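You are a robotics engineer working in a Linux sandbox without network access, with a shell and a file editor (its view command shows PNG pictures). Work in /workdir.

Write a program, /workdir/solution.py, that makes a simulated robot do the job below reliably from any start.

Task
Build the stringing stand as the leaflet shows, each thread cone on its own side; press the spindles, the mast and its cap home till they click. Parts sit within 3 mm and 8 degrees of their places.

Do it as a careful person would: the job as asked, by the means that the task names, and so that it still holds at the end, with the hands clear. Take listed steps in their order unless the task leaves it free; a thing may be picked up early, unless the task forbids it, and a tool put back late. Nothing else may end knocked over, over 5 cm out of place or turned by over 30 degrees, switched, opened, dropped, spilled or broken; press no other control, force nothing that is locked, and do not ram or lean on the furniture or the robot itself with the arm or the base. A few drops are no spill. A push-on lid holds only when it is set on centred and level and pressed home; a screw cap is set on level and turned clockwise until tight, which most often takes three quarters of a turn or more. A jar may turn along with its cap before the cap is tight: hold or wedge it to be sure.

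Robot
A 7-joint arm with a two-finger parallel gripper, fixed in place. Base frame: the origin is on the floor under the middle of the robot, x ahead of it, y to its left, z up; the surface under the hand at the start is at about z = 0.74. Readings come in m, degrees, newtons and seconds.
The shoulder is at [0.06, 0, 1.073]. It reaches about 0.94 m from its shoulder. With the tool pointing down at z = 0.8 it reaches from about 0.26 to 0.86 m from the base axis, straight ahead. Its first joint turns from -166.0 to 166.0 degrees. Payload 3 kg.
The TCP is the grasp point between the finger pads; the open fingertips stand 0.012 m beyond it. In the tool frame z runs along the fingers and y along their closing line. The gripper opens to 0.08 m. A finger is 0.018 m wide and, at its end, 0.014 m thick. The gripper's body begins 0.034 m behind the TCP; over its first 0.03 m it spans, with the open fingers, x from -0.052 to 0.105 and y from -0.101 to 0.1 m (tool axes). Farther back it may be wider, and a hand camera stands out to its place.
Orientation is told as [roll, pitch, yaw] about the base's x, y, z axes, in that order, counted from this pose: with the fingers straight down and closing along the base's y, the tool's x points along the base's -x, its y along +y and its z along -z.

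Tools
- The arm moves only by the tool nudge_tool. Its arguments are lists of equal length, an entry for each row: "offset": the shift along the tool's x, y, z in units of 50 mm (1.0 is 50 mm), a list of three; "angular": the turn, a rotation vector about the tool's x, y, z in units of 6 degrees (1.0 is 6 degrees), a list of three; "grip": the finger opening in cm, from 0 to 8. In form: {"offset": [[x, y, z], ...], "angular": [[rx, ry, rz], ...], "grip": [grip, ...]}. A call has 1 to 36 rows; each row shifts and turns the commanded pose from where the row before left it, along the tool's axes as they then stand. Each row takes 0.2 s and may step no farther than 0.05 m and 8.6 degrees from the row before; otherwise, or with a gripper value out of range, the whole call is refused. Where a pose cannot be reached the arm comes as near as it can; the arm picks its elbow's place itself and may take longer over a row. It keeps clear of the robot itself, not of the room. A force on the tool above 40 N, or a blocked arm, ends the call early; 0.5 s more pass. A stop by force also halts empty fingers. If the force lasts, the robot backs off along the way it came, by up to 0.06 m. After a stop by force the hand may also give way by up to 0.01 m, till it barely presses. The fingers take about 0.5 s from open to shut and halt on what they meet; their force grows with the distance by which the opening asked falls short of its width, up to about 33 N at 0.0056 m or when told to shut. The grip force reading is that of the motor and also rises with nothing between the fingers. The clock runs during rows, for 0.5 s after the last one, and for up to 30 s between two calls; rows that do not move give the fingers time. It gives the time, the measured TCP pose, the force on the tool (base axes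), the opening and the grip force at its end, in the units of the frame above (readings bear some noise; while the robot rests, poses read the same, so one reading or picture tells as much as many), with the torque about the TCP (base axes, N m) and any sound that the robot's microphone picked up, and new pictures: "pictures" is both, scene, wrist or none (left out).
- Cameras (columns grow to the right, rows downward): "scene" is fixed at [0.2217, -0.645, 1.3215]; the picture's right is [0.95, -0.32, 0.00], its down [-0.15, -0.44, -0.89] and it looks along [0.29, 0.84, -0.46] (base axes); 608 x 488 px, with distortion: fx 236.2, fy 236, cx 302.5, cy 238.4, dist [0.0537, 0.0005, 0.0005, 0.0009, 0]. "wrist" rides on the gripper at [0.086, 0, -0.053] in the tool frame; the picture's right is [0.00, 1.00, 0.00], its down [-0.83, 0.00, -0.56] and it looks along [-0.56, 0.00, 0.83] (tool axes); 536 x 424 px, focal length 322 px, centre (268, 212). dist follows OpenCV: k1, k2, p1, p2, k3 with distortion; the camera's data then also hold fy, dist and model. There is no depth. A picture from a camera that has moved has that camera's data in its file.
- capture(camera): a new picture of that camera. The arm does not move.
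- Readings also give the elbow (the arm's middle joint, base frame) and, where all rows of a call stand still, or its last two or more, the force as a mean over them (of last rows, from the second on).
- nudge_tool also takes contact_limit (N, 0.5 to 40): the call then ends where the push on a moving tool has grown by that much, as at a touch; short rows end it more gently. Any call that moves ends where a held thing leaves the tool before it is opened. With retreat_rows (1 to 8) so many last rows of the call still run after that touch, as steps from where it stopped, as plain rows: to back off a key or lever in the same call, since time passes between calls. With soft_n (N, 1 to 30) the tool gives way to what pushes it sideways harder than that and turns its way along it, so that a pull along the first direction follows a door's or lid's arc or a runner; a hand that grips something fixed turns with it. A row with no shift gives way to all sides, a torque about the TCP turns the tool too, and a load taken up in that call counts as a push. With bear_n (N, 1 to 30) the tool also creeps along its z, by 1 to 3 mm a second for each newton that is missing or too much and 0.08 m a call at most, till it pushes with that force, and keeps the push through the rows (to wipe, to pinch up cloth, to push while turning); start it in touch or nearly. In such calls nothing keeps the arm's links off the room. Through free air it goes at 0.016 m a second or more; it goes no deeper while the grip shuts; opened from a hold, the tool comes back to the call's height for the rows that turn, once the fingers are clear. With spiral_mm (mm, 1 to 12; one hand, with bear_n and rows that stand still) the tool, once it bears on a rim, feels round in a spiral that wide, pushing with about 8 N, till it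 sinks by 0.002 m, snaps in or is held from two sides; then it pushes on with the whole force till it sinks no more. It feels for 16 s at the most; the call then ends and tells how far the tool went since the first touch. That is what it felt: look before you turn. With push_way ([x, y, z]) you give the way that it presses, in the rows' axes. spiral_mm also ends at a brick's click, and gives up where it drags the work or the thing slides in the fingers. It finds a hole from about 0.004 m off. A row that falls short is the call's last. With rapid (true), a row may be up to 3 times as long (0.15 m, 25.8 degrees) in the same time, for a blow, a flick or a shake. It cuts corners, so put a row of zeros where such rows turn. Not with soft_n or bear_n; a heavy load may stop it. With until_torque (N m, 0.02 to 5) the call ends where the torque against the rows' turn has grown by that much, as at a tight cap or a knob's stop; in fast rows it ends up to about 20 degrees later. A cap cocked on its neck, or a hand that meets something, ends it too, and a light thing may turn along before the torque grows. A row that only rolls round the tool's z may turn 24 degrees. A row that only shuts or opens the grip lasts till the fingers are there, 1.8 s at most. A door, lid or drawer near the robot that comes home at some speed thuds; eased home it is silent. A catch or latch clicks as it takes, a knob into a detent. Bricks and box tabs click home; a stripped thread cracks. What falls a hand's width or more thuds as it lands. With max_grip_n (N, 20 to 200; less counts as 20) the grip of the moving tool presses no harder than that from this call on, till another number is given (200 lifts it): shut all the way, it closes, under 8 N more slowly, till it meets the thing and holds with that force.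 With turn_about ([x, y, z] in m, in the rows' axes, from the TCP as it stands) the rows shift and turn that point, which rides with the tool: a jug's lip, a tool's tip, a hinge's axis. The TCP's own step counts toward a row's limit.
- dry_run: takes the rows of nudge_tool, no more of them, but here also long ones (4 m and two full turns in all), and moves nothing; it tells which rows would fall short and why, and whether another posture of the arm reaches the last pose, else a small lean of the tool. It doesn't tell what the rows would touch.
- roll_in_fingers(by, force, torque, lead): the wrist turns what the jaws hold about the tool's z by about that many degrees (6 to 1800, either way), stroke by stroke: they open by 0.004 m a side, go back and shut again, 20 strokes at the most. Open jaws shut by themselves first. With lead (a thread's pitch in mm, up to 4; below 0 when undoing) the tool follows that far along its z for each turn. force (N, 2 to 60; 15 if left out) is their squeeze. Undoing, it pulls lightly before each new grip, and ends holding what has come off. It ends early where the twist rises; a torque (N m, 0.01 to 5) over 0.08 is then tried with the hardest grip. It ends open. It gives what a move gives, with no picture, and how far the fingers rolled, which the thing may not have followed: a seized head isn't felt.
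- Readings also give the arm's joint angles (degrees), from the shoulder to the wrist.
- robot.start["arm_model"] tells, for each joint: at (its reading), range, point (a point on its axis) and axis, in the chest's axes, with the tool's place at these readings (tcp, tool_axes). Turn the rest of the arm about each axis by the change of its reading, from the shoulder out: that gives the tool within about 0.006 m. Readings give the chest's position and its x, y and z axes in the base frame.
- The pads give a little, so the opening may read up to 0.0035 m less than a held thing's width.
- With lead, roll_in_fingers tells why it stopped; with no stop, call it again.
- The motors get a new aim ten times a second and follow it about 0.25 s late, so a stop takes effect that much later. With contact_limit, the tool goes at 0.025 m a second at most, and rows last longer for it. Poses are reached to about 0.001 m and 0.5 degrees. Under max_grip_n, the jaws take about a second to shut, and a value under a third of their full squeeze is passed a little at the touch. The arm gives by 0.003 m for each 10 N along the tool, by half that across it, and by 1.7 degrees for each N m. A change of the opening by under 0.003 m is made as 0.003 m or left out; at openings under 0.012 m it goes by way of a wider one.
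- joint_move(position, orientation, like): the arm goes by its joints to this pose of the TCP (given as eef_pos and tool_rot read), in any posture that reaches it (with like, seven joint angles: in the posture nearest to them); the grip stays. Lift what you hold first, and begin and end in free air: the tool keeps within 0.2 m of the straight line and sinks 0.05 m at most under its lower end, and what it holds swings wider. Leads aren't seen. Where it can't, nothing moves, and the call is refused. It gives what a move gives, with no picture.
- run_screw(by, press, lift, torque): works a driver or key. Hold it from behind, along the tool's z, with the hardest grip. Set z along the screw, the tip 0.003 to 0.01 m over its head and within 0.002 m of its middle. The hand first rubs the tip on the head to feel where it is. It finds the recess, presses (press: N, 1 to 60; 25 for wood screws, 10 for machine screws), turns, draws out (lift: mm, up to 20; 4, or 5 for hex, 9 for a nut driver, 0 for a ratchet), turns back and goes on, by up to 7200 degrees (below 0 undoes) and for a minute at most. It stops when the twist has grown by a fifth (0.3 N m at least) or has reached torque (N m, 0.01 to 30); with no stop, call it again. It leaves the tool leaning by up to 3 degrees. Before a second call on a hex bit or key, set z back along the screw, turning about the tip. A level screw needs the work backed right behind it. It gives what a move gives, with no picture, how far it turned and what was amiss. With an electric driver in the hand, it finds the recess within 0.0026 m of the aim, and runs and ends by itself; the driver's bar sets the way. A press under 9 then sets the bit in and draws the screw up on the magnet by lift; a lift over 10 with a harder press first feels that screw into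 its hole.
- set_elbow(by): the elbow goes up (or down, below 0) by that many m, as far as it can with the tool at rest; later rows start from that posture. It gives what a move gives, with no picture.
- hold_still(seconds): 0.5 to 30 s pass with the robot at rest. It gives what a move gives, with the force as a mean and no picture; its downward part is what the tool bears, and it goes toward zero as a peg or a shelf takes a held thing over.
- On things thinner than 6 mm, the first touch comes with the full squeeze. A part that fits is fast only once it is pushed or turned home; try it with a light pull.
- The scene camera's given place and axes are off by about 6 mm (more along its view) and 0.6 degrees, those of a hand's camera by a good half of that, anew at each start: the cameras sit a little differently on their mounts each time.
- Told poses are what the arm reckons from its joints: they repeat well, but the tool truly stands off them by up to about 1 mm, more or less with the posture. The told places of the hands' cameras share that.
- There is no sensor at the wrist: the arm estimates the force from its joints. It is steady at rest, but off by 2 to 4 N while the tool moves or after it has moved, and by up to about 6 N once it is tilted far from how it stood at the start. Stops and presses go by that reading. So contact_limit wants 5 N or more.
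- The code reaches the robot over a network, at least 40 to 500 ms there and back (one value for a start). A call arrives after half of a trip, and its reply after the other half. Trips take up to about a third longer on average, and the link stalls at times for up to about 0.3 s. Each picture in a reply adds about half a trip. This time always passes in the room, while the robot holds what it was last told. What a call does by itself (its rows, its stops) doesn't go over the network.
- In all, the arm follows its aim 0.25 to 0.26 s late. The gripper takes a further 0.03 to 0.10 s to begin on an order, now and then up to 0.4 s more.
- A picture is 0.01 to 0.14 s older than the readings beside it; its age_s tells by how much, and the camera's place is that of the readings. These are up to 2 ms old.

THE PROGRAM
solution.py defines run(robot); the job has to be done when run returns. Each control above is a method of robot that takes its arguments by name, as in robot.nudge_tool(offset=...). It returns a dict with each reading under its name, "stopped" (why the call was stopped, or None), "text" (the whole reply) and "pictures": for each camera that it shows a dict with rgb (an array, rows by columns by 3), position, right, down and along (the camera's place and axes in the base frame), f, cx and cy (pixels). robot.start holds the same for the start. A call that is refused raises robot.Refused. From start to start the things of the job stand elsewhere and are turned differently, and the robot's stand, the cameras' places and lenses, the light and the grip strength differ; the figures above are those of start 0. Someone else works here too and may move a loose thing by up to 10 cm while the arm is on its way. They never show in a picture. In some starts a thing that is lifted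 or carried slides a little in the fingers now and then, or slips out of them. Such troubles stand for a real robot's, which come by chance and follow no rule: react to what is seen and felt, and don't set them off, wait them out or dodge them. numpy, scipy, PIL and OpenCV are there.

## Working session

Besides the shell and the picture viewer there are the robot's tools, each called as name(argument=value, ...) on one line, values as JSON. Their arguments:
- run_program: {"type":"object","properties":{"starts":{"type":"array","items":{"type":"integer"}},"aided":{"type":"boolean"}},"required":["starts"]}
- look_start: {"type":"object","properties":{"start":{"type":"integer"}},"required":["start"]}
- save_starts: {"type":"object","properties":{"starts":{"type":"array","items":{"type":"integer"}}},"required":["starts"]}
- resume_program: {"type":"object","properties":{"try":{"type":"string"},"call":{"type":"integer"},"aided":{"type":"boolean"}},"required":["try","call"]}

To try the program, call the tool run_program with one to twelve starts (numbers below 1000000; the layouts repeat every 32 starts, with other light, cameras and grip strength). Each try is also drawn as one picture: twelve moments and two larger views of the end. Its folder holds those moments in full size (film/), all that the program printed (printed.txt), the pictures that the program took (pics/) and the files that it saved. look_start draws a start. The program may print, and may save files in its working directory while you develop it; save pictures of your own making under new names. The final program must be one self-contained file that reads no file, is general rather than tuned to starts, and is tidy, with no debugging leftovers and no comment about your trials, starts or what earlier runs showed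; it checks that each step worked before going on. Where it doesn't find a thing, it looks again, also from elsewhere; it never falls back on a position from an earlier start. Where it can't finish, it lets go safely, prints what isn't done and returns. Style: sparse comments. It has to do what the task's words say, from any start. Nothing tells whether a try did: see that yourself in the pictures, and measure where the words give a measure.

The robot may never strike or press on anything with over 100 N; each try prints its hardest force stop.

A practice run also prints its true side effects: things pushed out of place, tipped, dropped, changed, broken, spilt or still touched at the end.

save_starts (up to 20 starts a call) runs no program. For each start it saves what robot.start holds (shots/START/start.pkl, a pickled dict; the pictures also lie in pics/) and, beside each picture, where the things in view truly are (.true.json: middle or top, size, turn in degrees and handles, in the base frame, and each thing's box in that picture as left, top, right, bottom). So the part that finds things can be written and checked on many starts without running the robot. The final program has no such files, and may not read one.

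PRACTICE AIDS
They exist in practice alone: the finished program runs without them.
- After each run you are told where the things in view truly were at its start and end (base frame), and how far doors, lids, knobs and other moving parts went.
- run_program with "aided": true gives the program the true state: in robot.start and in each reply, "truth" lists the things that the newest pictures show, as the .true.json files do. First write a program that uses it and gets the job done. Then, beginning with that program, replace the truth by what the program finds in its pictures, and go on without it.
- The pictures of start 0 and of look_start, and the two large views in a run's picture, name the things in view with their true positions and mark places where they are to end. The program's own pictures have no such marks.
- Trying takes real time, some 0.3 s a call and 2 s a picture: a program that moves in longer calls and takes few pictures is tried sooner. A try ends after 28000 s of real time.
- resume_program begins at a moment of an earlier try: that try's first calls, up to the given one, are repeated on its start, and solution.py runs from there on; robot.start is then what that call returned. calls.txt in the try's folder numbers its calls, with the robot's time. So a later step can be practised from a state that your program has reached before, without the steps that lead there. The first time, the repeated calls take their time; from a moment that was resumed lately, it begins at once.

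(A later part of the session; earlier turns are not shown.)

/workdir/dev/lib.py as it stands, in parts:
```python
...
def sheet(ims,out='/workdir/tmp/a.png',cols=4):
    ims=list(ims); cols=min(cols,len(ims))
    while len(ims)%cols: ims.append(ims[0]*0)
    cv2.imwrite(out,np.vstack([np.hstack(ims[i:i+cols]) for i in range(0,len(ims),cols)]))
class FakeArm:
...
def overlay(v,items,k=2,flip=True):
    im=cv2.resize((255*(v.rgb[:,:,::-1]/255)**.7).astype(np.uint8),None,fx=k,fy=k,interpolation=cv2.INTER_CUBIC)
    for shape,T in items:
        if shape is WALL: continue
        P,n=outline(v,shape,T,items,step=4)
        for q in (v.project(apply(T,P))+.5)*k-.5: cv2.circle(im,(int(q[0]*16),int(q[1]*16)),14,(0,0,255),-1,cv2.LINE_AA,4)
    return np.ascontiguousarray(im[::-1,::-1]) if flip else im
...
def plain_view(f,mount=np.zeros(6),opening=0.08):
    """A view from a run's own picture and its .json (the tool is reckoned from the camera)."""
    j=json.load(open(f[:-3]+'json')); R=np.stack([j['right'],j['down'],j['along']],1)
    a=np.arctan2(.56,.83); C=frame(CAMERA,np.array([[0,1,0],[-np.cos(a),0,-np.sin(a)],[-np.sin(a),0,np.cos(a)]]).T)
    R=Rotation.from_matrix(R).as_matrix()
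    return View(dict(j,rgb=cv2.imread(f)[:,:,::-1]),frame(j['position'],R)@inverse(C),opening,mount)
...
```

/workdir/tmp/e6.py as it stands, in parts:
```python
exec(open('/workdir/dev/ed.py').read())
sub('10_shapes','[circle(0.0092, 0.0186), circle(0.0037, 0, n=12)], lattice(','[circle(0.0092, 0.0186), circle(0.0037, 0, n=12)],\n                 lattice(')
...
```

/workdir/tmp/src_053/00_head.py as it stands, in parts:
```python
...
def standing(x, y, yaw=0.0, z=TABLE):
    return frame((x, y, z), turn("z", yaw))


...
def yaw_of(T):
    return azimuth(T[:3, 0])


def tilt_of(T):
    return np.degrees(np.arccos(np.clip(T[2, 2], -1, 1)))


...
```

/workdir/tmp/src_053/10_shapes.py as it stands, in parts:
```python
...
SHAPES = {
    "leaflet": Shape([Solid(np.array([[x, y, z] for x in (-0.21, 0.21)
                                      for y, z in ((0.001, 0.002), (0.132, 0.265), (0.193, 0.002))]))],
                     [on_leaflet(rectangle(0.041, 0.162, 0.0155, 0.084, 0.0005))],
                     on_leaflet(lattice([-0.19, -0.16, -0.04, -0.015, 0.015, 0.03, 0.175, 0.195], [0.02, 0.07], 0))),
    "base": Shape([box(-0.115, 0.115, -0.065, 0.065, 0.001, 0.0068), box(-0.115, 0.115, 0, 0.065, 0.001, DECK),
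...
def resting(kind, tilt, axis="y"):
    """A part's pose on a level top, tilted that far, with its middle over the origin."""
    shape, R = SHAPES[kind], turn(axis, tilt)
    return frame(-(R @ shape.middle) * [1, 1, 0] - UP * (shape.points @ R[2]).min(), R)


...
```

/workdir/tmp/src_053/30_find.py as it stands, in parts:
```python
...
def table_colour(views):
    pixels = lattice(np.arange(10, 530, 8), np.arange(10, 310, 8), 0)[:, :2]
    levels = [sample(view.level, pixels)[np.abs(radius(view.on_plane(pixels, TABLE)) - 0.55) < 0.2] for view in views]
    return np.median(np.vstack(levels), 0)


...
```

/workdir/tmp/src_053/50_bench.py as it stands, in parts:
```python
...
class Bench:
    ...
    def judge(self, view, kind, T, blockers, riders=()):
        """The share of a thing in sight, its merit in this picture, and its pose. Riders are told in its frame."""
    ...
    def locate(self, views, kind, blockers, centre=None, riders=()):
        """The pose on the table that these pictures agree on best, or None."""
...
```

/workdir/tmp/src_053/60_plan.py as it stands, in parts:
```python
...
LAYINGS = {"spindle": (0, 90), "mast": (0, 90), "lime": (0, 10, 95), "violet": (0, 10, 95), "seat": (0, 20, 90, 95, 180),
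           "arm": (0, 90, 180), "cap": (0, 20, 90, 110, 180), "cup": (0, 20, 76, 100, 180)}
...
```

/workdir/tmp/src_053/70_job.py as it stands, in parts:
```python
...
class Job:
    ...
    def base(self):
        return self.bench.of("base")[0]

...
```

View /workdir/runs/053_start198/film.png

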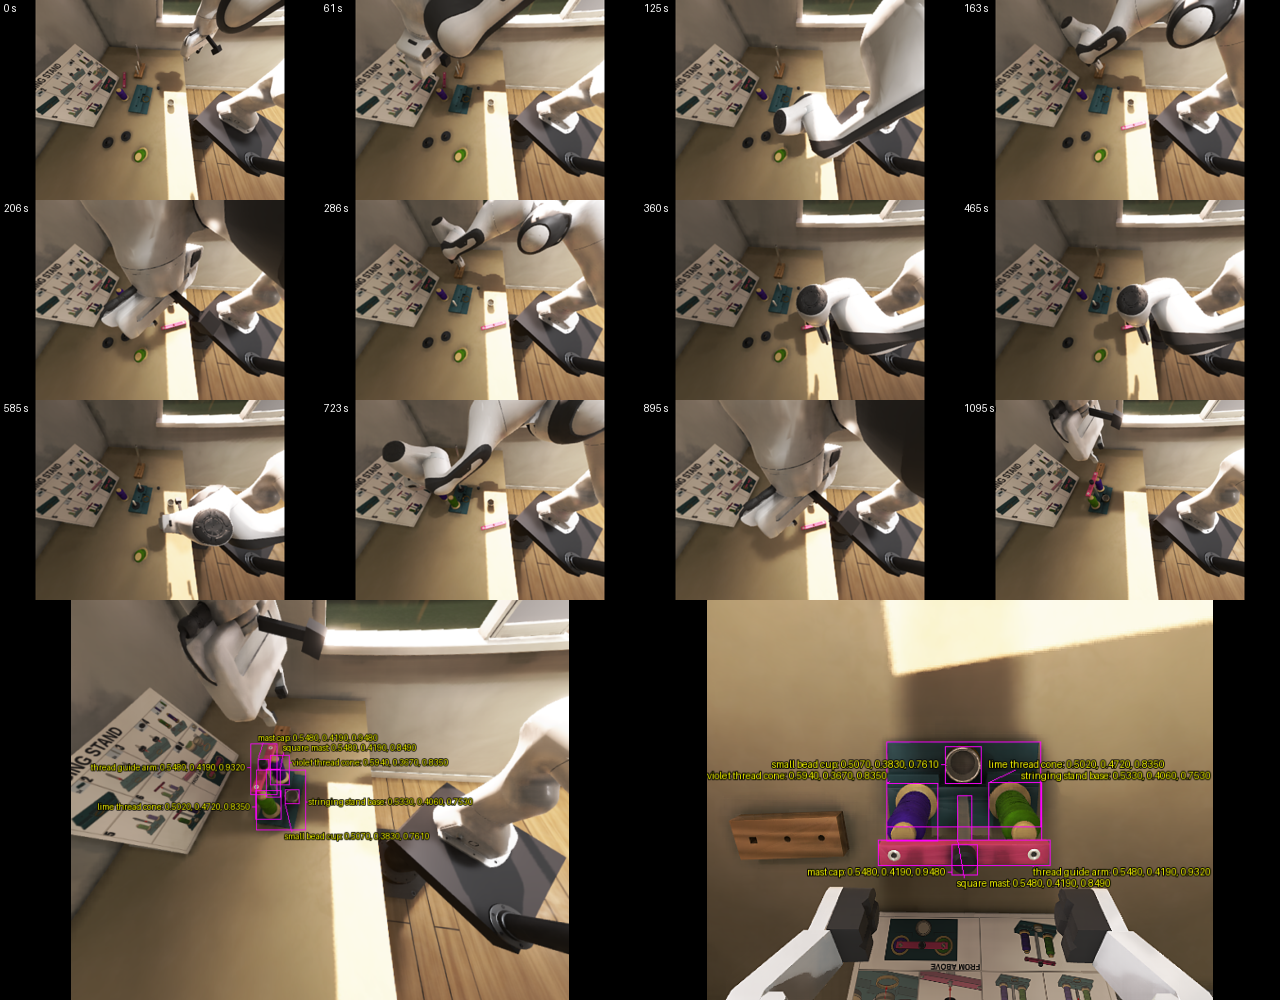

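```bash
cd /workdir && head -3 runs/053_start198/calls.txt | cut -c1-200; cut -c1-60 runs/053_start198/calls.txt | awk '{printf "%s | ", $0; if (NR%4==0) print ""}' | sed 's/  */ /g' | sed -n 10,62p; ls runs/053_start198/pics | head -5; ls runs/053_start198/pics/*.png | wc -l
```

```text
1 1.9 s nudge_tool
2 2.1 s capture
3 11.9 s nudge_tool
37 159.4 s nudge_tool | 38 160.9 s nudge_tool | 39 162.5 s nudge_tool | 40 166.5 s nudge_tool | 
41 169.7 s nudge_tool | 42 170.0 s capture | 43 173.2 s nudge_tool | 44 174.3 s nudge_tool | 
45 174.6 s capture | 46 176.9 s nudge_tool | 47 178.0 s nudge_tool | 48 179.0 s nudge_tool | 
49 181.0 s nudge_tool | 50 182.4 s nudge_tool | 51 183.7 s nudge_tool | 52 184.9 s nudge_tool | 
53 186.1 s nudge_tool | 54 187.3 s nudge_tool | 55 188.3 s nudge_tool | 56 190.2 s nudge_tool | 
57 192.3 s nudge_tool | 58 192.6 s capture | 59 196.4 s nudge_tool | 60 196.7 s capture | 
61 200.4 s nudge_tool | 62 200.7 s capture | 63 206.2 s nudge_tool | 64 206.5 s capture | 
65 235.2 s nudge_tool | 66 236.7 s nudge_tool | 67 237.1 s capture | 68 241.0 s nudge_tool | 
69 242.5 s nudge_tool | 70 242.8 s capture | 71 248.3 s nudge_tool | 72 249.7 s nudge_tool | 
73 250.0 s capture | 74 271.1 s nudge_tool | 75 271.4 s capture | 76 279.8 s nudge_tool | 
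77 282.2 s nudge_tool | 78 282.5 s capture | 79 286.1 s nudge_tool | 80 287.1 s nudge_tool | 
81 288.5 s nudge_tool | 82 290.1 s nudge_tool | 83 293.6 s nudge_tool | 84 296.7 s nudge_tool | 
85 297.0 s capture | 86 300.5 s nudge_tool | 87 301.7 s nudge_tool | 88 302.0 s capture | 
89 304.2 s nudge_tool | 90 305.2 s nudge_tool | 91 306.2 s nudge_tool | 92 308.2 s nudge_tool | 
93 309.6 s nudge_tool | 94 310.8 s nudge_tool | 95 312.0 s nudge_tool | 96 313.2 s nudge_tool | 
97 314.4 s nudge_tool | 98 315.4 s nudge_tool | 99 316.9 s nudge_tool | 100 318.8 s nudge_tool | 
101 319.2 s capture | 102 323.0 s nudge_tool | 103 323.3 s capture | 104 326.9 s nudge_tool | 
105 327.3 s capture | 106 332.7 s nudge_tool | 107 332.9 s capture | 108 359.6 s nudge_tool | 
109 361.0 s nudge_tool | 110 361.3 s capture | 111 365.2 s nudge_tool | 112 366.6 s nudge_tool | 
113 366.9 s capture | 114 372.6 s nudge_tool | 115 374.0 s nudge_tool | 116 374.3 s capture | 
117 390.3 s nudge_tool | 118 390.6 s capture | 119 396.1 s nudge_tool | 120 399.1 s nudge_tool | 
121 399.4 s capture | 122 402.3 s nudge_tool | 123 403.3 s nudge_tool | 124 404.8 s nudge_tool | 
125 406.4 s nudge_tool | 126 409.5 s nudge_tool | 127 410.5 s nudge_tool | 128 410.8 s capture | 
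129 414.2 s nudge_tool | 130 415.5 s nudge_tool | 131 415.8 s capture | 132 418.3 s nudge_tool | 
133 419.3 s nudge_tool | 134 420.3 s nudge_tool | 135 422.3 s nudge_tool | 136 425.8 s nudge_tool | 
137 427.2 s nudge_tool | 138 429.0 s nudge_tool | 139 429.3 s capture | 140 432.9 s nudge_tool | 
141 433.3 s capture | 142 436.8 s nudge_tool | 143 437.1 s capture | 144 442.5 s nudge_tool | 
145 442.8 s capture | 146 464.6 s nudge_tool | 147 466.0 s nudge_tool | 148 466.3 s capture | 
149 470.1 s nudge_tool | 150 471.5 s nudge_tool | 151 471.8 s capture | 152 477.4 s nudge_tool | 
153 478.8 s nudge_tool | 154 479.0 s capture | 155 497.2 s nudge_tool | 156 497.6 s capture | 
157 505.7 s nudge_tool | 158 508.9 s nudge_tool | 159 509.2 s capture | 160 512.2 s nudge_tool | 
161 513.2 s nudge_tool | 162 514.6 s nudge_tool | 163 516.2 s nudge_tool | 164 522.5 s nudge_tool | 
165 523.7 s nudge_tool | 166 524.0 s capture | 167 527.5 s nudge_tool | 168 528.5 s nudge_tool | 
169 528.8 s capture | 170 531.4 s nudge_tool | 171 532.4 s nudge_tool | 172 534.6 s nudge_tool | 
173 538.1 s nudge_tool | 174 539.5 s nudge_tool | 175 541.4 s nudge_tool | 176 541.7 s capture | 
177 545.5 s nudge_tool | 178 545.8 s capture | 179 549.4 s nudge_tool | 180 549.8 s capture | 
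181 554.9 s nudge_tool | 182 555.1 s capture | 183 577.8 s nudge_tool | 184 579.2 s nudge_tool | 
185 579.5 s capture | 186 583.3 s nudge_tool | 187 584.7 s nudge_tool | 188 585.0 s capture | 
189 590.4 s nudge_tool | 190 591.8 s nudge_tool | 191 592.1 s capture | 192 605.9 s nudge_tool | 
193 606.2 s capture | 194 610.0 s nudge_tool | 195 611.0 s nudge_tool | 196 611.3 s capture | 
197 615.1 s nudge_tool | 198 616.1 s nudge_tool | 199 617.5 s nudge_tool | 200 619.2 s nudge_tool | 
201 622.8 s nudge_tool | 202 623.8 s nudge_tool | 203 624.2 s capture | 204 627.7 s nudge_tool | 
205 628.7 s nudge_tool | 206 629.0 s capture | 207 632.4 s nudge_tool | 208 633.3 s nudge_tool | 
209 634.3 s nudge_tool | 210 636.3 s nudge_tool | 211 642.0 s nudge_tool | 212 643.4 s nudge_tool | 
213 645.6 s nudge_tool | 214 645.9 s capture | 215 649.0 s nudge_tool | 216 649.3 s capture | 
217 653.1 s nudge_tool | 218 653.4 s capture | 219 658.8 s nudge_tool | 220 659.1 s capture | 
221 681.9 s nudge_tool | 222 683.3 s nudge_tool | 223 683.5 s capture | 224 687.5 s nudge_tool | 
225 688.9 s nudge_tool | 226 689.2 s capture | 227 694.5 s nudge_tool | 228 696.0 s nudge_tool | 
229 696.2 s capture | 230 715.9 s nudge_tool | 231 716.2 s capture | 232 723.0 s nudge_tool | 
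233 724.0 s nudge_tool | 234 724.3 s capture | 235 728.1 s nudge_tool | 236 729.2 s nudge_tool | 
237 730.7 s nudge_tool | 238 732.3 s nudge_tool | 239 736.5 s nudge_tool | 240 737.5 s nudge_tool | 
241 737.9 s capture | 242 741.7 s nudge_tool | 243 742.7 s nudge_tool | 244 743.0 s capture | 
245 746.1 s nudge_tool | 246 747.2 s nudge_tool | 247 748.2 s nudge_tool | 248 750.4 s nudge_tool | 
000_scene.json
000_scene.png
000_wrist.json
000_wrist.png
002_wrist.json
106
```

```bash
cd /workdir && cat > dev/t_198d.py <<'EOF'
exec(open('/workdir/dev/lib.py').read())
R='/workdir/runs/053_start198/pics/'
fs=sorted(glob.glob(R+'*_wrist.png'))
print([f[-13:-10] for f in fs[:30]])
views=[plain_view(f) for f in fs[1:5]]
a=FakeArm(); b=Bench(a); b.table=table_colour(views)
ims=[]
for f in fs:
    n=int(f[-13:-10])
    if n in (34,35,36,37,38,42,58,60,62,64,67,70):
        v=plain_view(f); T=b.locate([v],'arm',[])
        print(n, None if T is None else (T[:3,3].round(3), round(yaw_of(T)), b.judge(v,'arm',T,[])[:2]))
        ims.append(overlay(v,[] if T is None else [(SHAPES['arm'],T)],k=1))
sheet(ims[:8])
EOF
OMP_NUM_THREADS=1 python3 dev/t_198d.py; sed -n 14,40p runs/053_start198/calls.txt | tr '\n' '|'
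```

```text
['000', '002', '005', '007', '010', '013', '015', '018', '021', '025', '031', '035', '042', '046', '054', '058', '073', '075', '077', '080', '084', '087', '091', '094', '097', '105', '109', '123', '125', '127']
35 None
42 None
58 None
14 61.5 s capture|15 97.7 s nudge_tool|16 98.0 s capture|17 106.3 s nudge_tool|18 109.6 s nudge_tool|19 109.9 s capture|20 112.9 s nudge_tool|21 114.0 s nudge_tool|22 115.6 s nudge_tool|23 117.2 s nudge_tool|24 117.5 s capture|25 124.5 s nudge_tool|26 127.7 s nudge_tool|27 128.0 s capture|28 134.0 s nudge_tool|29 135.4 s nudge_tool|30 137.9 s nudge_tool|31 145.5 s nudge_tool|32 145.8 s capture|33 153.2 s nudge_tool|34 154.6 s nudge_tool|35 154.9 s capture|36 158.4 s nudge_tool|37 159.4 s nudge_tool|38 160.9 s nudge_tool|39 162.5 s nudge_tool|40 166.5 s nudge_tool|
```

```bash
cd /workdir && cat > dev/t_198d.py <<'EOF'
exec(open('/workdir/dev/lib.py').read())
R='/workdir/runs/053_start198/'
fs=sorted(glob.glob(R+'pics/*_wrist.png'))[1:]
caps=[int(l.split()[0]) for l in open(R+'calls.txt') if 'capture' in l]
print(len(fs),len(caps))
views=[plain_view(f) for f in fs[0:4]]
a=FakeArm(); b=Bench(a); b.table=table_colour(views)
ims=[]
for f,n in zip(fs,caps):
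    if n in (24,27,32,35,60,62,64,67):
        v=plain_view(f); T=b.locate([v],'arm',[])
        print(n, None if T is None else (T[:3,3].round(3), round(yaw_of(T)), b.judge(v,'arm',T,[])[:2]))
        ims.append(cv2.resize(overlay(v,[] if T is None else [(SHAPES['arm'],T)],k=1),None,fx=.7,fy=.7))
sheet(ims[:8])
EOF
OMP_NUM_THREADS=1 python3 dev/t_198d.py
```

```text
104 104
24 None
27 None
32 None
35 None
60 (array([0.231, 0.363, 0.74 ]), 64, (np.float64(1.0), np.float32(0.4535486)))
62 (array([0.23 , 0.358, 0.74 ]), 63, (np.float64(1.0), np.float32(0.5263055)))
64 (array([0.236, 0.363, 0.74 ]), 64, (np.float64(1.0), np.float32(0.41140604)))
67 (array([0.231, 0.359, 0.74 ]), 64, (np.float64(1.0), np.float32(0.40811193)))
```

View /workdir/tmp/a.png

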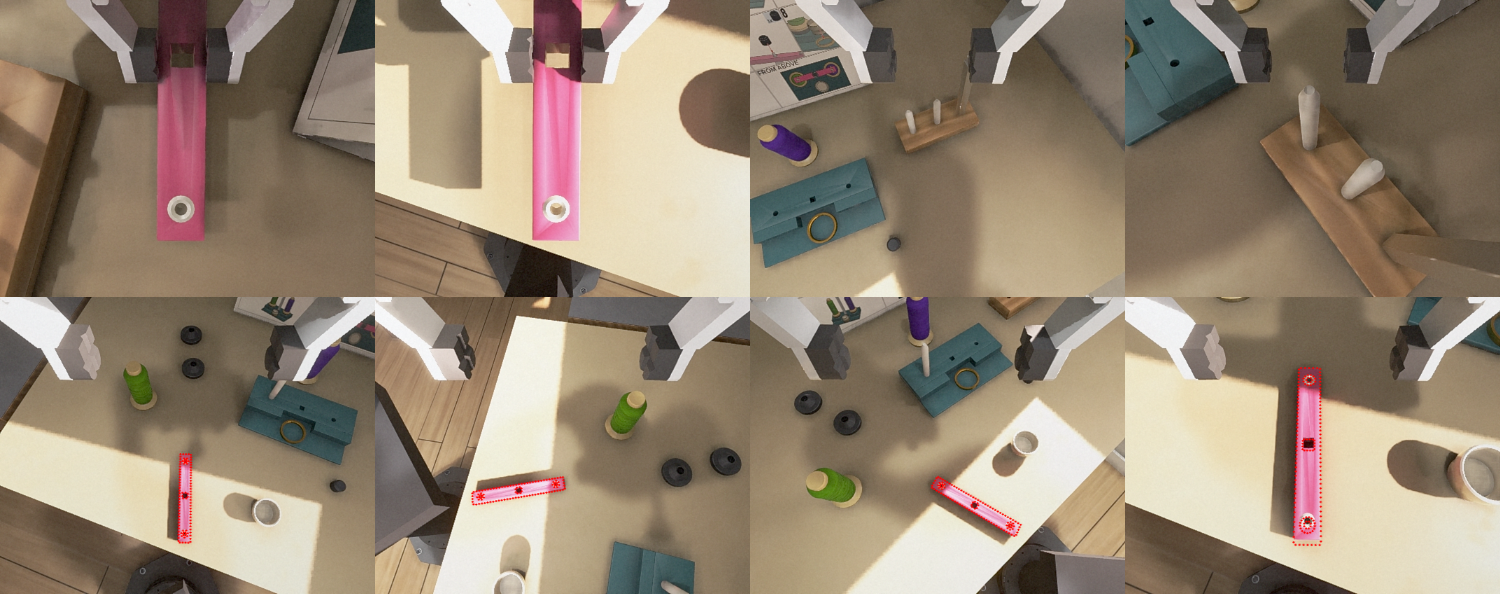

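```bash
cd /workdir && grep -n "def tilt_of" -A4 src/*.py; grep -n "def layings" -A48 src/60_plan.py; grep -n "def rightable" -A16 src/60_plan.py
```

```text
src/00_head.py:68:def tilt_of(T):
src/00_head.py-69-    return np.degrees(np.arccos(np.clip(T[2, 2], -1, 1)))
src/00_head.py-70-
src/00_head.py-71-
src/00_head.py-72-def wrap(degrees, period=360.0):
242:def layings(part, others, base, ahead):
243-    """Yields poses in which to put a part down, clear and within easy reach: upright first, then leaning, then lying."""
244-    kind, obstacles = part.kind, others + stand_at(base.pose, STEPS)
245-    for tilt in LAYINGS[kind]:
246-        laid, settled = resting(kind, tilt), resting(kind, min(TILTS[kind], key=lambda rest: abs(rest - tilt)))
247-        # An overturned part may just be brought nearer. The guide arm is stood on its end, turned round and laid face up.
248-        serves = tilt < 45 or tilt_of(part.pose) > 135 and (tilt > 135 or kind == "arm")
249-        reach = (0.42, 0.55) if (kind, tilt) == ("arm", 90) else (0.4, 0.67)
250-        spots = lattice(np.arange(*reach, 0.04), ahead + np.arange(-24, 25, 4), 0)
251-        for way in (180, 135, -135, 90, -90, 0) if tilt else (0,):
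252-            places = [standing(*polar(*spot)[:2], spot[1] + way) for spot in spots]
253-            rooms = [(room_around(part.shape, T @ laid, obstacles), T) for T in places]
254-            rooms.sort(key=lambda spot: apart(spot[1][:3, 3], part.middle) - 10 * min(spot[0], 0.11))
255-            for room, T in rooms[:8 if tilt else None]:
256-                if room > 0.02 and (serves or rightable(Thing(kind, T @ settled), others)):
257-                    yield T @ laid
236:def rightable(part, obstacles):
237-    """Whether a lying part can be gripped so that a turn of the hand stands it up."""
238-    return any(can_stand(held_by(tool_at(grasp), part.kind, part.pose)[0])
239-               for _, grasp in grasp_options(part, obstacles, anywhere=True))
240-
241-
242-def layings(part, others, base, ahead):
243-    """Yields poses in which to put a part down, clear and within easy reach: upright first, then leaning, then lying."""
244-    kind, obstacles = part.kind, others + stand_at(base.pose, STEPS)
245-    for tilt in LAYINGS[kind]:
246-        laid, settled = resting(kind, tilt), resting(kind, min(TILTS[kind], key=lambda rest: abs(rest - tilt)))
247-        # An overturned part may just be brought nearer. The guide arm is stood on its end, turned round and laid face up.
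248-        serves = tilt < 45 or tilt_of(part.pose) > 135 and (tilt > 135 or kind == "arm")
249-        reach = (0.42, 0.55) if (kind, tilt) == ("arm", 90) else (0.4, 0.67)
250-        spots = lattice(np.arange(*reach, 0.04), ahead + np.arange(-24, 25, 4), 0)
251-        for way in (180, 135, -135, 90, -90, 0) if tilt else (0,):
252-            places = [standing(*polar(*spot)[:2], spot[1] + way) for spot in spots]
```

```bash
cd /workdir && cat > dev/t_tilt.py <<'EOF'
exec(open('/workdir/dev/lib.py').read())
t=np.array([tilt_of(standing(.5,.1,y)@resting('arm',0)) for y in np.random.uniform(-180,180,1000)])
print((t>0).mean(), t.max())
print(LAYINGS)
EOF
python3 dev/t_tilt.py; grep -n "tilt_of(" src/*.py | cut -c1-170
```

```text
0.202 1.4787793334710982e-06
{'spindle': (0, 90), 'mast': (0, 90), 'lime': (0, 10, 95), 'violet': (0, 10, 95), 'seat': (0, 20, 90, 95, 180), 'arm': (0, 90, 180), 'cap': (0, 20, 90, 110, 180), 'cup': (0, 20, 76, 100, 180)}
src/00_head.py:68:def tilt_of(T):
src/50_bench.py:187:        off = min((tilt - tilt_of(part.pose) for tilt in TILTS[part.kind]), key=abs)
src/60_plan.py:52:    square = azimuth(T[:3, 1]) - 90 if kind in PERIOD else azimuth(T[:3, 2]) if 3 < tilt_of(T) < 177 else ahead
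src/60_plan.py:117:    if tilt_of(target) == 0 and not can_stand(held):
src/60_plan.py:161:            for side in [costs] if tilt_of(thing.pose) < 4 else sides:
src/60_plan.py:248:        serves = tilt < 45 or tilt_of(part.pose) > 135 and (tilt > 135 or kind == "arm")
src/70_job.py:176:        if part.kind not in WANTED and tilt_of(T) > 45 and not arm.shift(-UP * 0.005, rows=5, contact_limit=5):
src/70_job.py:221:                part.fell = bool(T is not planned or tilt_of(T) > 0 or part.kind not in WANTED)
src/70_job.py:299:                options = grasp_options(part, others) if tilt_of(part.pose) < 25 else ()
```

```bash
cd /workdir && cat > dev/check053.py <<'EOF'
import numpy as np
# start: base(x,y,yaw), lime, violet, arm(x,y,yaw), cup, mast, cap
D={198:((.533,.406,-49),(.502,.472),(.594,.367),(.548,.419,-49),(.507,.383)),
203:((.455,-.127,169),(.519,-.161),(.384,-.133),(.451,-.147,-11),(.463,-.093)),
204:((.451,.238,-140),(.517,.267),(.409,.178),(.463,.223,-141),(.429,.265)),
205:((.618,-.029,-157),(.692,-.02),(.562,-.074),(.626,-.048,23),(.604,.003)),
206:((.275,-.398,61),(.223,-.45),(.291,-.328),(.257,-.388,61),(.305,-.415)),
207:((.614,.005,-84),(.628,.078),(.641,-.062),(.634,.007,96),(.579,.001)),
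208:((.536,-.103,-44),(.501,-.041),(.602,-.138),(.55,-.089,135),(.511,-.129)),
209:((.62,-.1,-90),(.64,-.03),(.64,-.169),(.64,-.1,90),(.585,-.1)),
210:((.529,.348,-129),(.588,.39),(.502,.282),(.545,.336,-129),(.502,.37)),
211:((.534,.289,46),(.471,.252),(.567,.354),(.52,.303,46),(.559,.265)),
212:((.396,.331,-35),(.352,.389),(.466,.308),(.408,.348,145),(.376,.302)),
213:((.353,-.43,-140),(.418,-.399),(.313,-.492),(.365,-.445,-140),(.33,-.404))}
for s,(b,l,v,a,c) in D.items():
    t=np.radians(b[2]); R=np.array([[np.cos(t),-np.sin(t)],[np.sin(t),np.cos(t)]])
    e=[1000*np.linalg.norm(R.T@(np.array(p[:2])-b[:2])-q) for p,q in zip((l,v,a,c),((-.07,.02),(.07,.02),(0,.02),(0,-.035)))]
    print(s,np.round(e,1),(a[2]-b[2]+90)%180-90)
EOF
python3 dev/check053.py
```

```text
198 [0.2 0.7 0.2 0.4] 0
203 [1.4 1.6 0.4 1.4] 0
204 [0.8 1.3 0.9 0.5] -1
205 [1.8 1.  0.6 0.4] 0
206 [0.7 1.  0.6 0.6] 0
207 [1.9 0.6 0.1 0.4] 0
208 [1.8 1.9 0.4 1.1] -1
209 [0. 1. 0. 0.] 0
210 [0.6 1.8 0.7 0.2] 0
211 [0.5 1.5 0.4 0.4] 0
212 [2.4 1.4 0.8 0.3] 0
213 [2.  1.9 0.9 1. ] 0
```

```bash
cd /workdir && sed -n 85,175p src/60_plan.py
```

```text
    grip, axis, R = GRIPS[thing.kind], thing.pose[:3, 2], orientation(yaws, pitch)
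    point, height = apply(thing.pose, grip_point(thing.kind) + offset), grip.height + offset[2]
    end = height if axis[2] > 0 else thing.shape.high[2] - height
    underside = point[2] - 1 / max(abs(axis[2]) / end, 2 * np.hypot(*axis[:2]) / grip.width)
    points = point + np.maximum(grip.toe + tip_reach(R, -axis) - height, 0)[:, None] * axis
    points[:, 2] = np.maximum(points[:, 2], underside + 0.0015 + tip_reach(R, -UP))
    return np.column_stack([points, yaws, np.full(len(yaws), pitch)])


def placing(held, target, yaw):
    """The pose with this yaw that brings a part, held thus in the tool's frame, to the target."""
    lean = np.arctan2(heading(yaw) @ target[:3, 2], target[2, 2])
    pitch = wrap(np.degrees(np.arctan2(held[0, 2], -held[2, 2]) + lean))
    return np.array([*(target[:3, 3] - orientation(yaw, pitch) @ held[:3, 3]), yaw, pitch])


def aligned_yaw(held, target):
    return yaw_of(target) - yaw_of(tool_at(placing(held, target, 0)) @ held)


def awkwardness(poses):
    return ((poses[:, 3] - bearing(poses) - 20) / 150) ** 2 + ((poses[:, 4] - 15) / 25) ** 2


def can_stand(held):
    """Whether a turn of the hand stands a part up that is held thus, with its foot in the camera's sight."""
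    foot = held[:3, 3] - CAMERA
    return abs(placing(held, np.eye(4), 0)[4] - 3) < 61 and foot[0] < -0.05 * foot[2]


def best_placing(kind, held, target, rise, obstacles):
    """The cost and the pose in which a held part is best brought to the target."""
    if tilt_of(target) == 0 and not can_stand(held):
        return np.inf, None
    poses = np.array([placing(held, target, yaw) for yaw in closings(kind, target, 1)[0]]).reshape(-1, 5)
    poses = poses[np.abs(poses[:, 4] - 3) < 61]
    if len(poses) == 0:
        return np.inf, None
    costs = strain(poses, rise, min(GRIPS[kind].width + SPARE, 0.08), obstacles) + awkwardness(poses)
    return costs.min(), poses[costs.argmin()]


def on_end(thing):
    return thing.kind == "arm" and abs(thing.pose[2, 0]) > 0.7


def grip_offsets(thing, pitch, anywhere):
    """Where along a thing, and how far aside and above, the hand may also close on it."""
    offsets = [(0, 0, 0)]
    if on_end(thing):
        # The bar is taken by its top, or from well aside by its middle.
        offsets = [(0.06 * np.sign(thing.pose[2, 0]) * (pitch > -45), 0, 0)]
    elif thing.kind == "arm":
        # Next to an obstacle the hand stands aside, and one finger draws the bar in.
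        offsets = lattice((0, -0.06, 0.06) if anywhere else 0, (0, -0.024, 0.024), 0)
    elif thing.kind in ("spindle", "mast") and anywhere:
        offsets = lattice(0, 0, np.linspace(0, 0.025 - GRIPS[thing.kind].height, 4))
    lifts = [0] + [0.0015] * thing.fell + [0.006, 0.01] * (thing.fell and anywhere and thing.kind in ("cap", "cup"))
    return product(offsets, lifts)


def grasp_options(thing, obstacles, anywhere=False):
    """Yields the cost and the pose of the best grasps for each pitch; anywhere, also those that only serve to move it."""
    body = hand_balls(0.08)
    body = np.vstack([body[body[:, 2] < -0.03], [*CAMERA, 0.035]])
    yaws, askew = closings(thing.kind, thing.pose, 20 if anywhere and thing.fell else 4)
    pitches = np.r_[-50, -20:21:5.0] if on_end(thing) else np.arange(-35, 56, 5.0)
    for pitch in sorted(pitches, key=lambda pitch: abs(pitch - 15)) if len(yaws) else ():
        for offset, lift in grip_offsets(thing, pitch, anywhere):
            poses = raised(grasps(thing, yaws, pitch, offset), lift)
            opening = held_by(tool_at(poses[askew.argmin()]), thing.kind, thing.pose)[1]
            costs = strain(poses, rise_over(thing.shape, thing.pose, poses[0]), opening, obstacles) + awkwardness(poses)
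            costs += askew + 2000 * lift + 200 * np.abs(offset[:2]).sum()
            costs[clearance(poses, body, models([thing]))[0].min(1) < 0.001] = np.inf
            towards = heading(yaws) @ thing.pose[:3, 2] > 0
            sides = [np.where(towards == way, costs, np.inf) for way in (True, False)]
            for side in [costs] if tilt_of(thing.pose) < 4 else sides:
                if side.min() < np.inf:
                    yield side.min(), poses[side.argmin()]


def best_transfer(thing, options, target, rise, obstacles):
    """Of these grasps the one from which a thing is best brought to the target, after its cost."""
    best = (np.inf, None)
    for cost, grasp in sorted(options, key=lambda option: option[0]):
        if cost < best[0]:
            cost += best_placing(thing.kind, held_by(tool_at(grasp), thing.kind, thing.pose)[0], target, rise, obstacles)[0]
            if cost < best[0]:
                best = (cost, grasp)
    return best
```

```bash
cd /workdir && python3 - <<'EOF'
exec(open('dev/ed.py').read())
p='src/00_head.py'; s=open(p).read()
a="    return np.degrees(np.arccos(np.clip(T[2, 2], -1, 1)))\n"
assert s.count(a)==1
open(p,'w').write(s.replace(a,"    return np.degrees(np.arccos(np.clip(T[2, 2], -1, 1))).round(3)\n"))
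EOF
python3 dev/t_tilt.py | head -1; sh mk.sh && python3 -m py_compile solution.py && cp solution.py tmp/solution_054.py && diff solution.py tmp/solution_053.py; grep -nE "open\(|pickle|truth|imwrite|np\.save|print\(" solution.py; grep -n "#" solution.py | cut -c1-170
```

```text
0.0 0.0
69c69
<     return np.degrees(np.arccos(np.clip(T[2, 2], -1, 1))).round(3)
---
>     return np.degrees(np.arccos(np.clip(T[2, 2], -1, 1)))
1856:                    print(f"Trying again: {step.name} ({trouble})")
1899:        print("Stopped:", trouble)
1902:        print(f"Not done: {name} ({fault})")
1904:        print("The stand is built.")
33:# ---------------------------------------------------------------- geometry
171:# ---------------------------------------------------------------- the things, each with its foot at the origin
224:# Log colour against the table's (red less green, blue less green, brightness) and how far it may stray.
241:# The tilts at which a part can come to rest.
275:# ---------------------------------------------------------------- pictures and edge fitting
468:# ---------------------------------------------------------------- finding things
482:    # Even bleached, the guide arm has a pink tinge, which the straight border of a sunlit patch lacks.
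639:# ---------------------------------------------------------------- reach and clearance
668:        # The elbow yields a little, so the wrist swings as if the forearm were flatter.
821:# ---------------------------------------------------------------- the arm
908:# ---------------------------------------------------------------- what stands where
984:        # The robot's own stand has the colour of the black parts, but not the table's round it.
1058:        # The leaflet's white margin looks like a rod that lies in front of it.
1160:# ---------------------------------------------------------------- choosing grips
1162:# The width between the pads, the height of the grip, and how far the fingertips keep above the foot.
1169:# The tilts at which a part may be let go, the best first; it settles in the nearest at which it can rest.
1173:# A part's place on the base, how far above it the part enters, where it is let go, and whether it clicks.
1181:# The leaflet's steps. Seen from the cup's side, the lime cone stands on the left.
1292:        # The bar is taken by its top, or from well aside by its middle.
1295:        # Next to an obstacle the hand stands aside, and one finger draws the bar in.
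1349:        # The grip holds against the twist only while the base also slides along.
1375:        # A bar on edge slides under flat fingertips, but their edge, set a little ahead, draws it over.
1382:    # A part beyond the grip's reach is drawn in by its near end.
1404:        # An overturned part may just be brought nearer. The guide arm is stood on its end, turned round and laid face up.
1417:# ---------------------------------------------------------------- the job
1422:# Offsets along and across the camera's line of sight at which a part is tried in turn.
1470:    # ---- moving and looking
1542:        # A part that keeps eluding the hand may have been knocked over.
1572:    # ---- taking and putting down
1589:        # A thin part that lies flat is taken as low as the fingertips get.
1619:            # How the long mast lay tells its lean in the fingers better than a picture does.
1646:            # On the bare table the fingertips would only jam.
1684:            # A slight upward pull keeps the hand from pressing the base onto the table.
1734:    # ---- mounting
```

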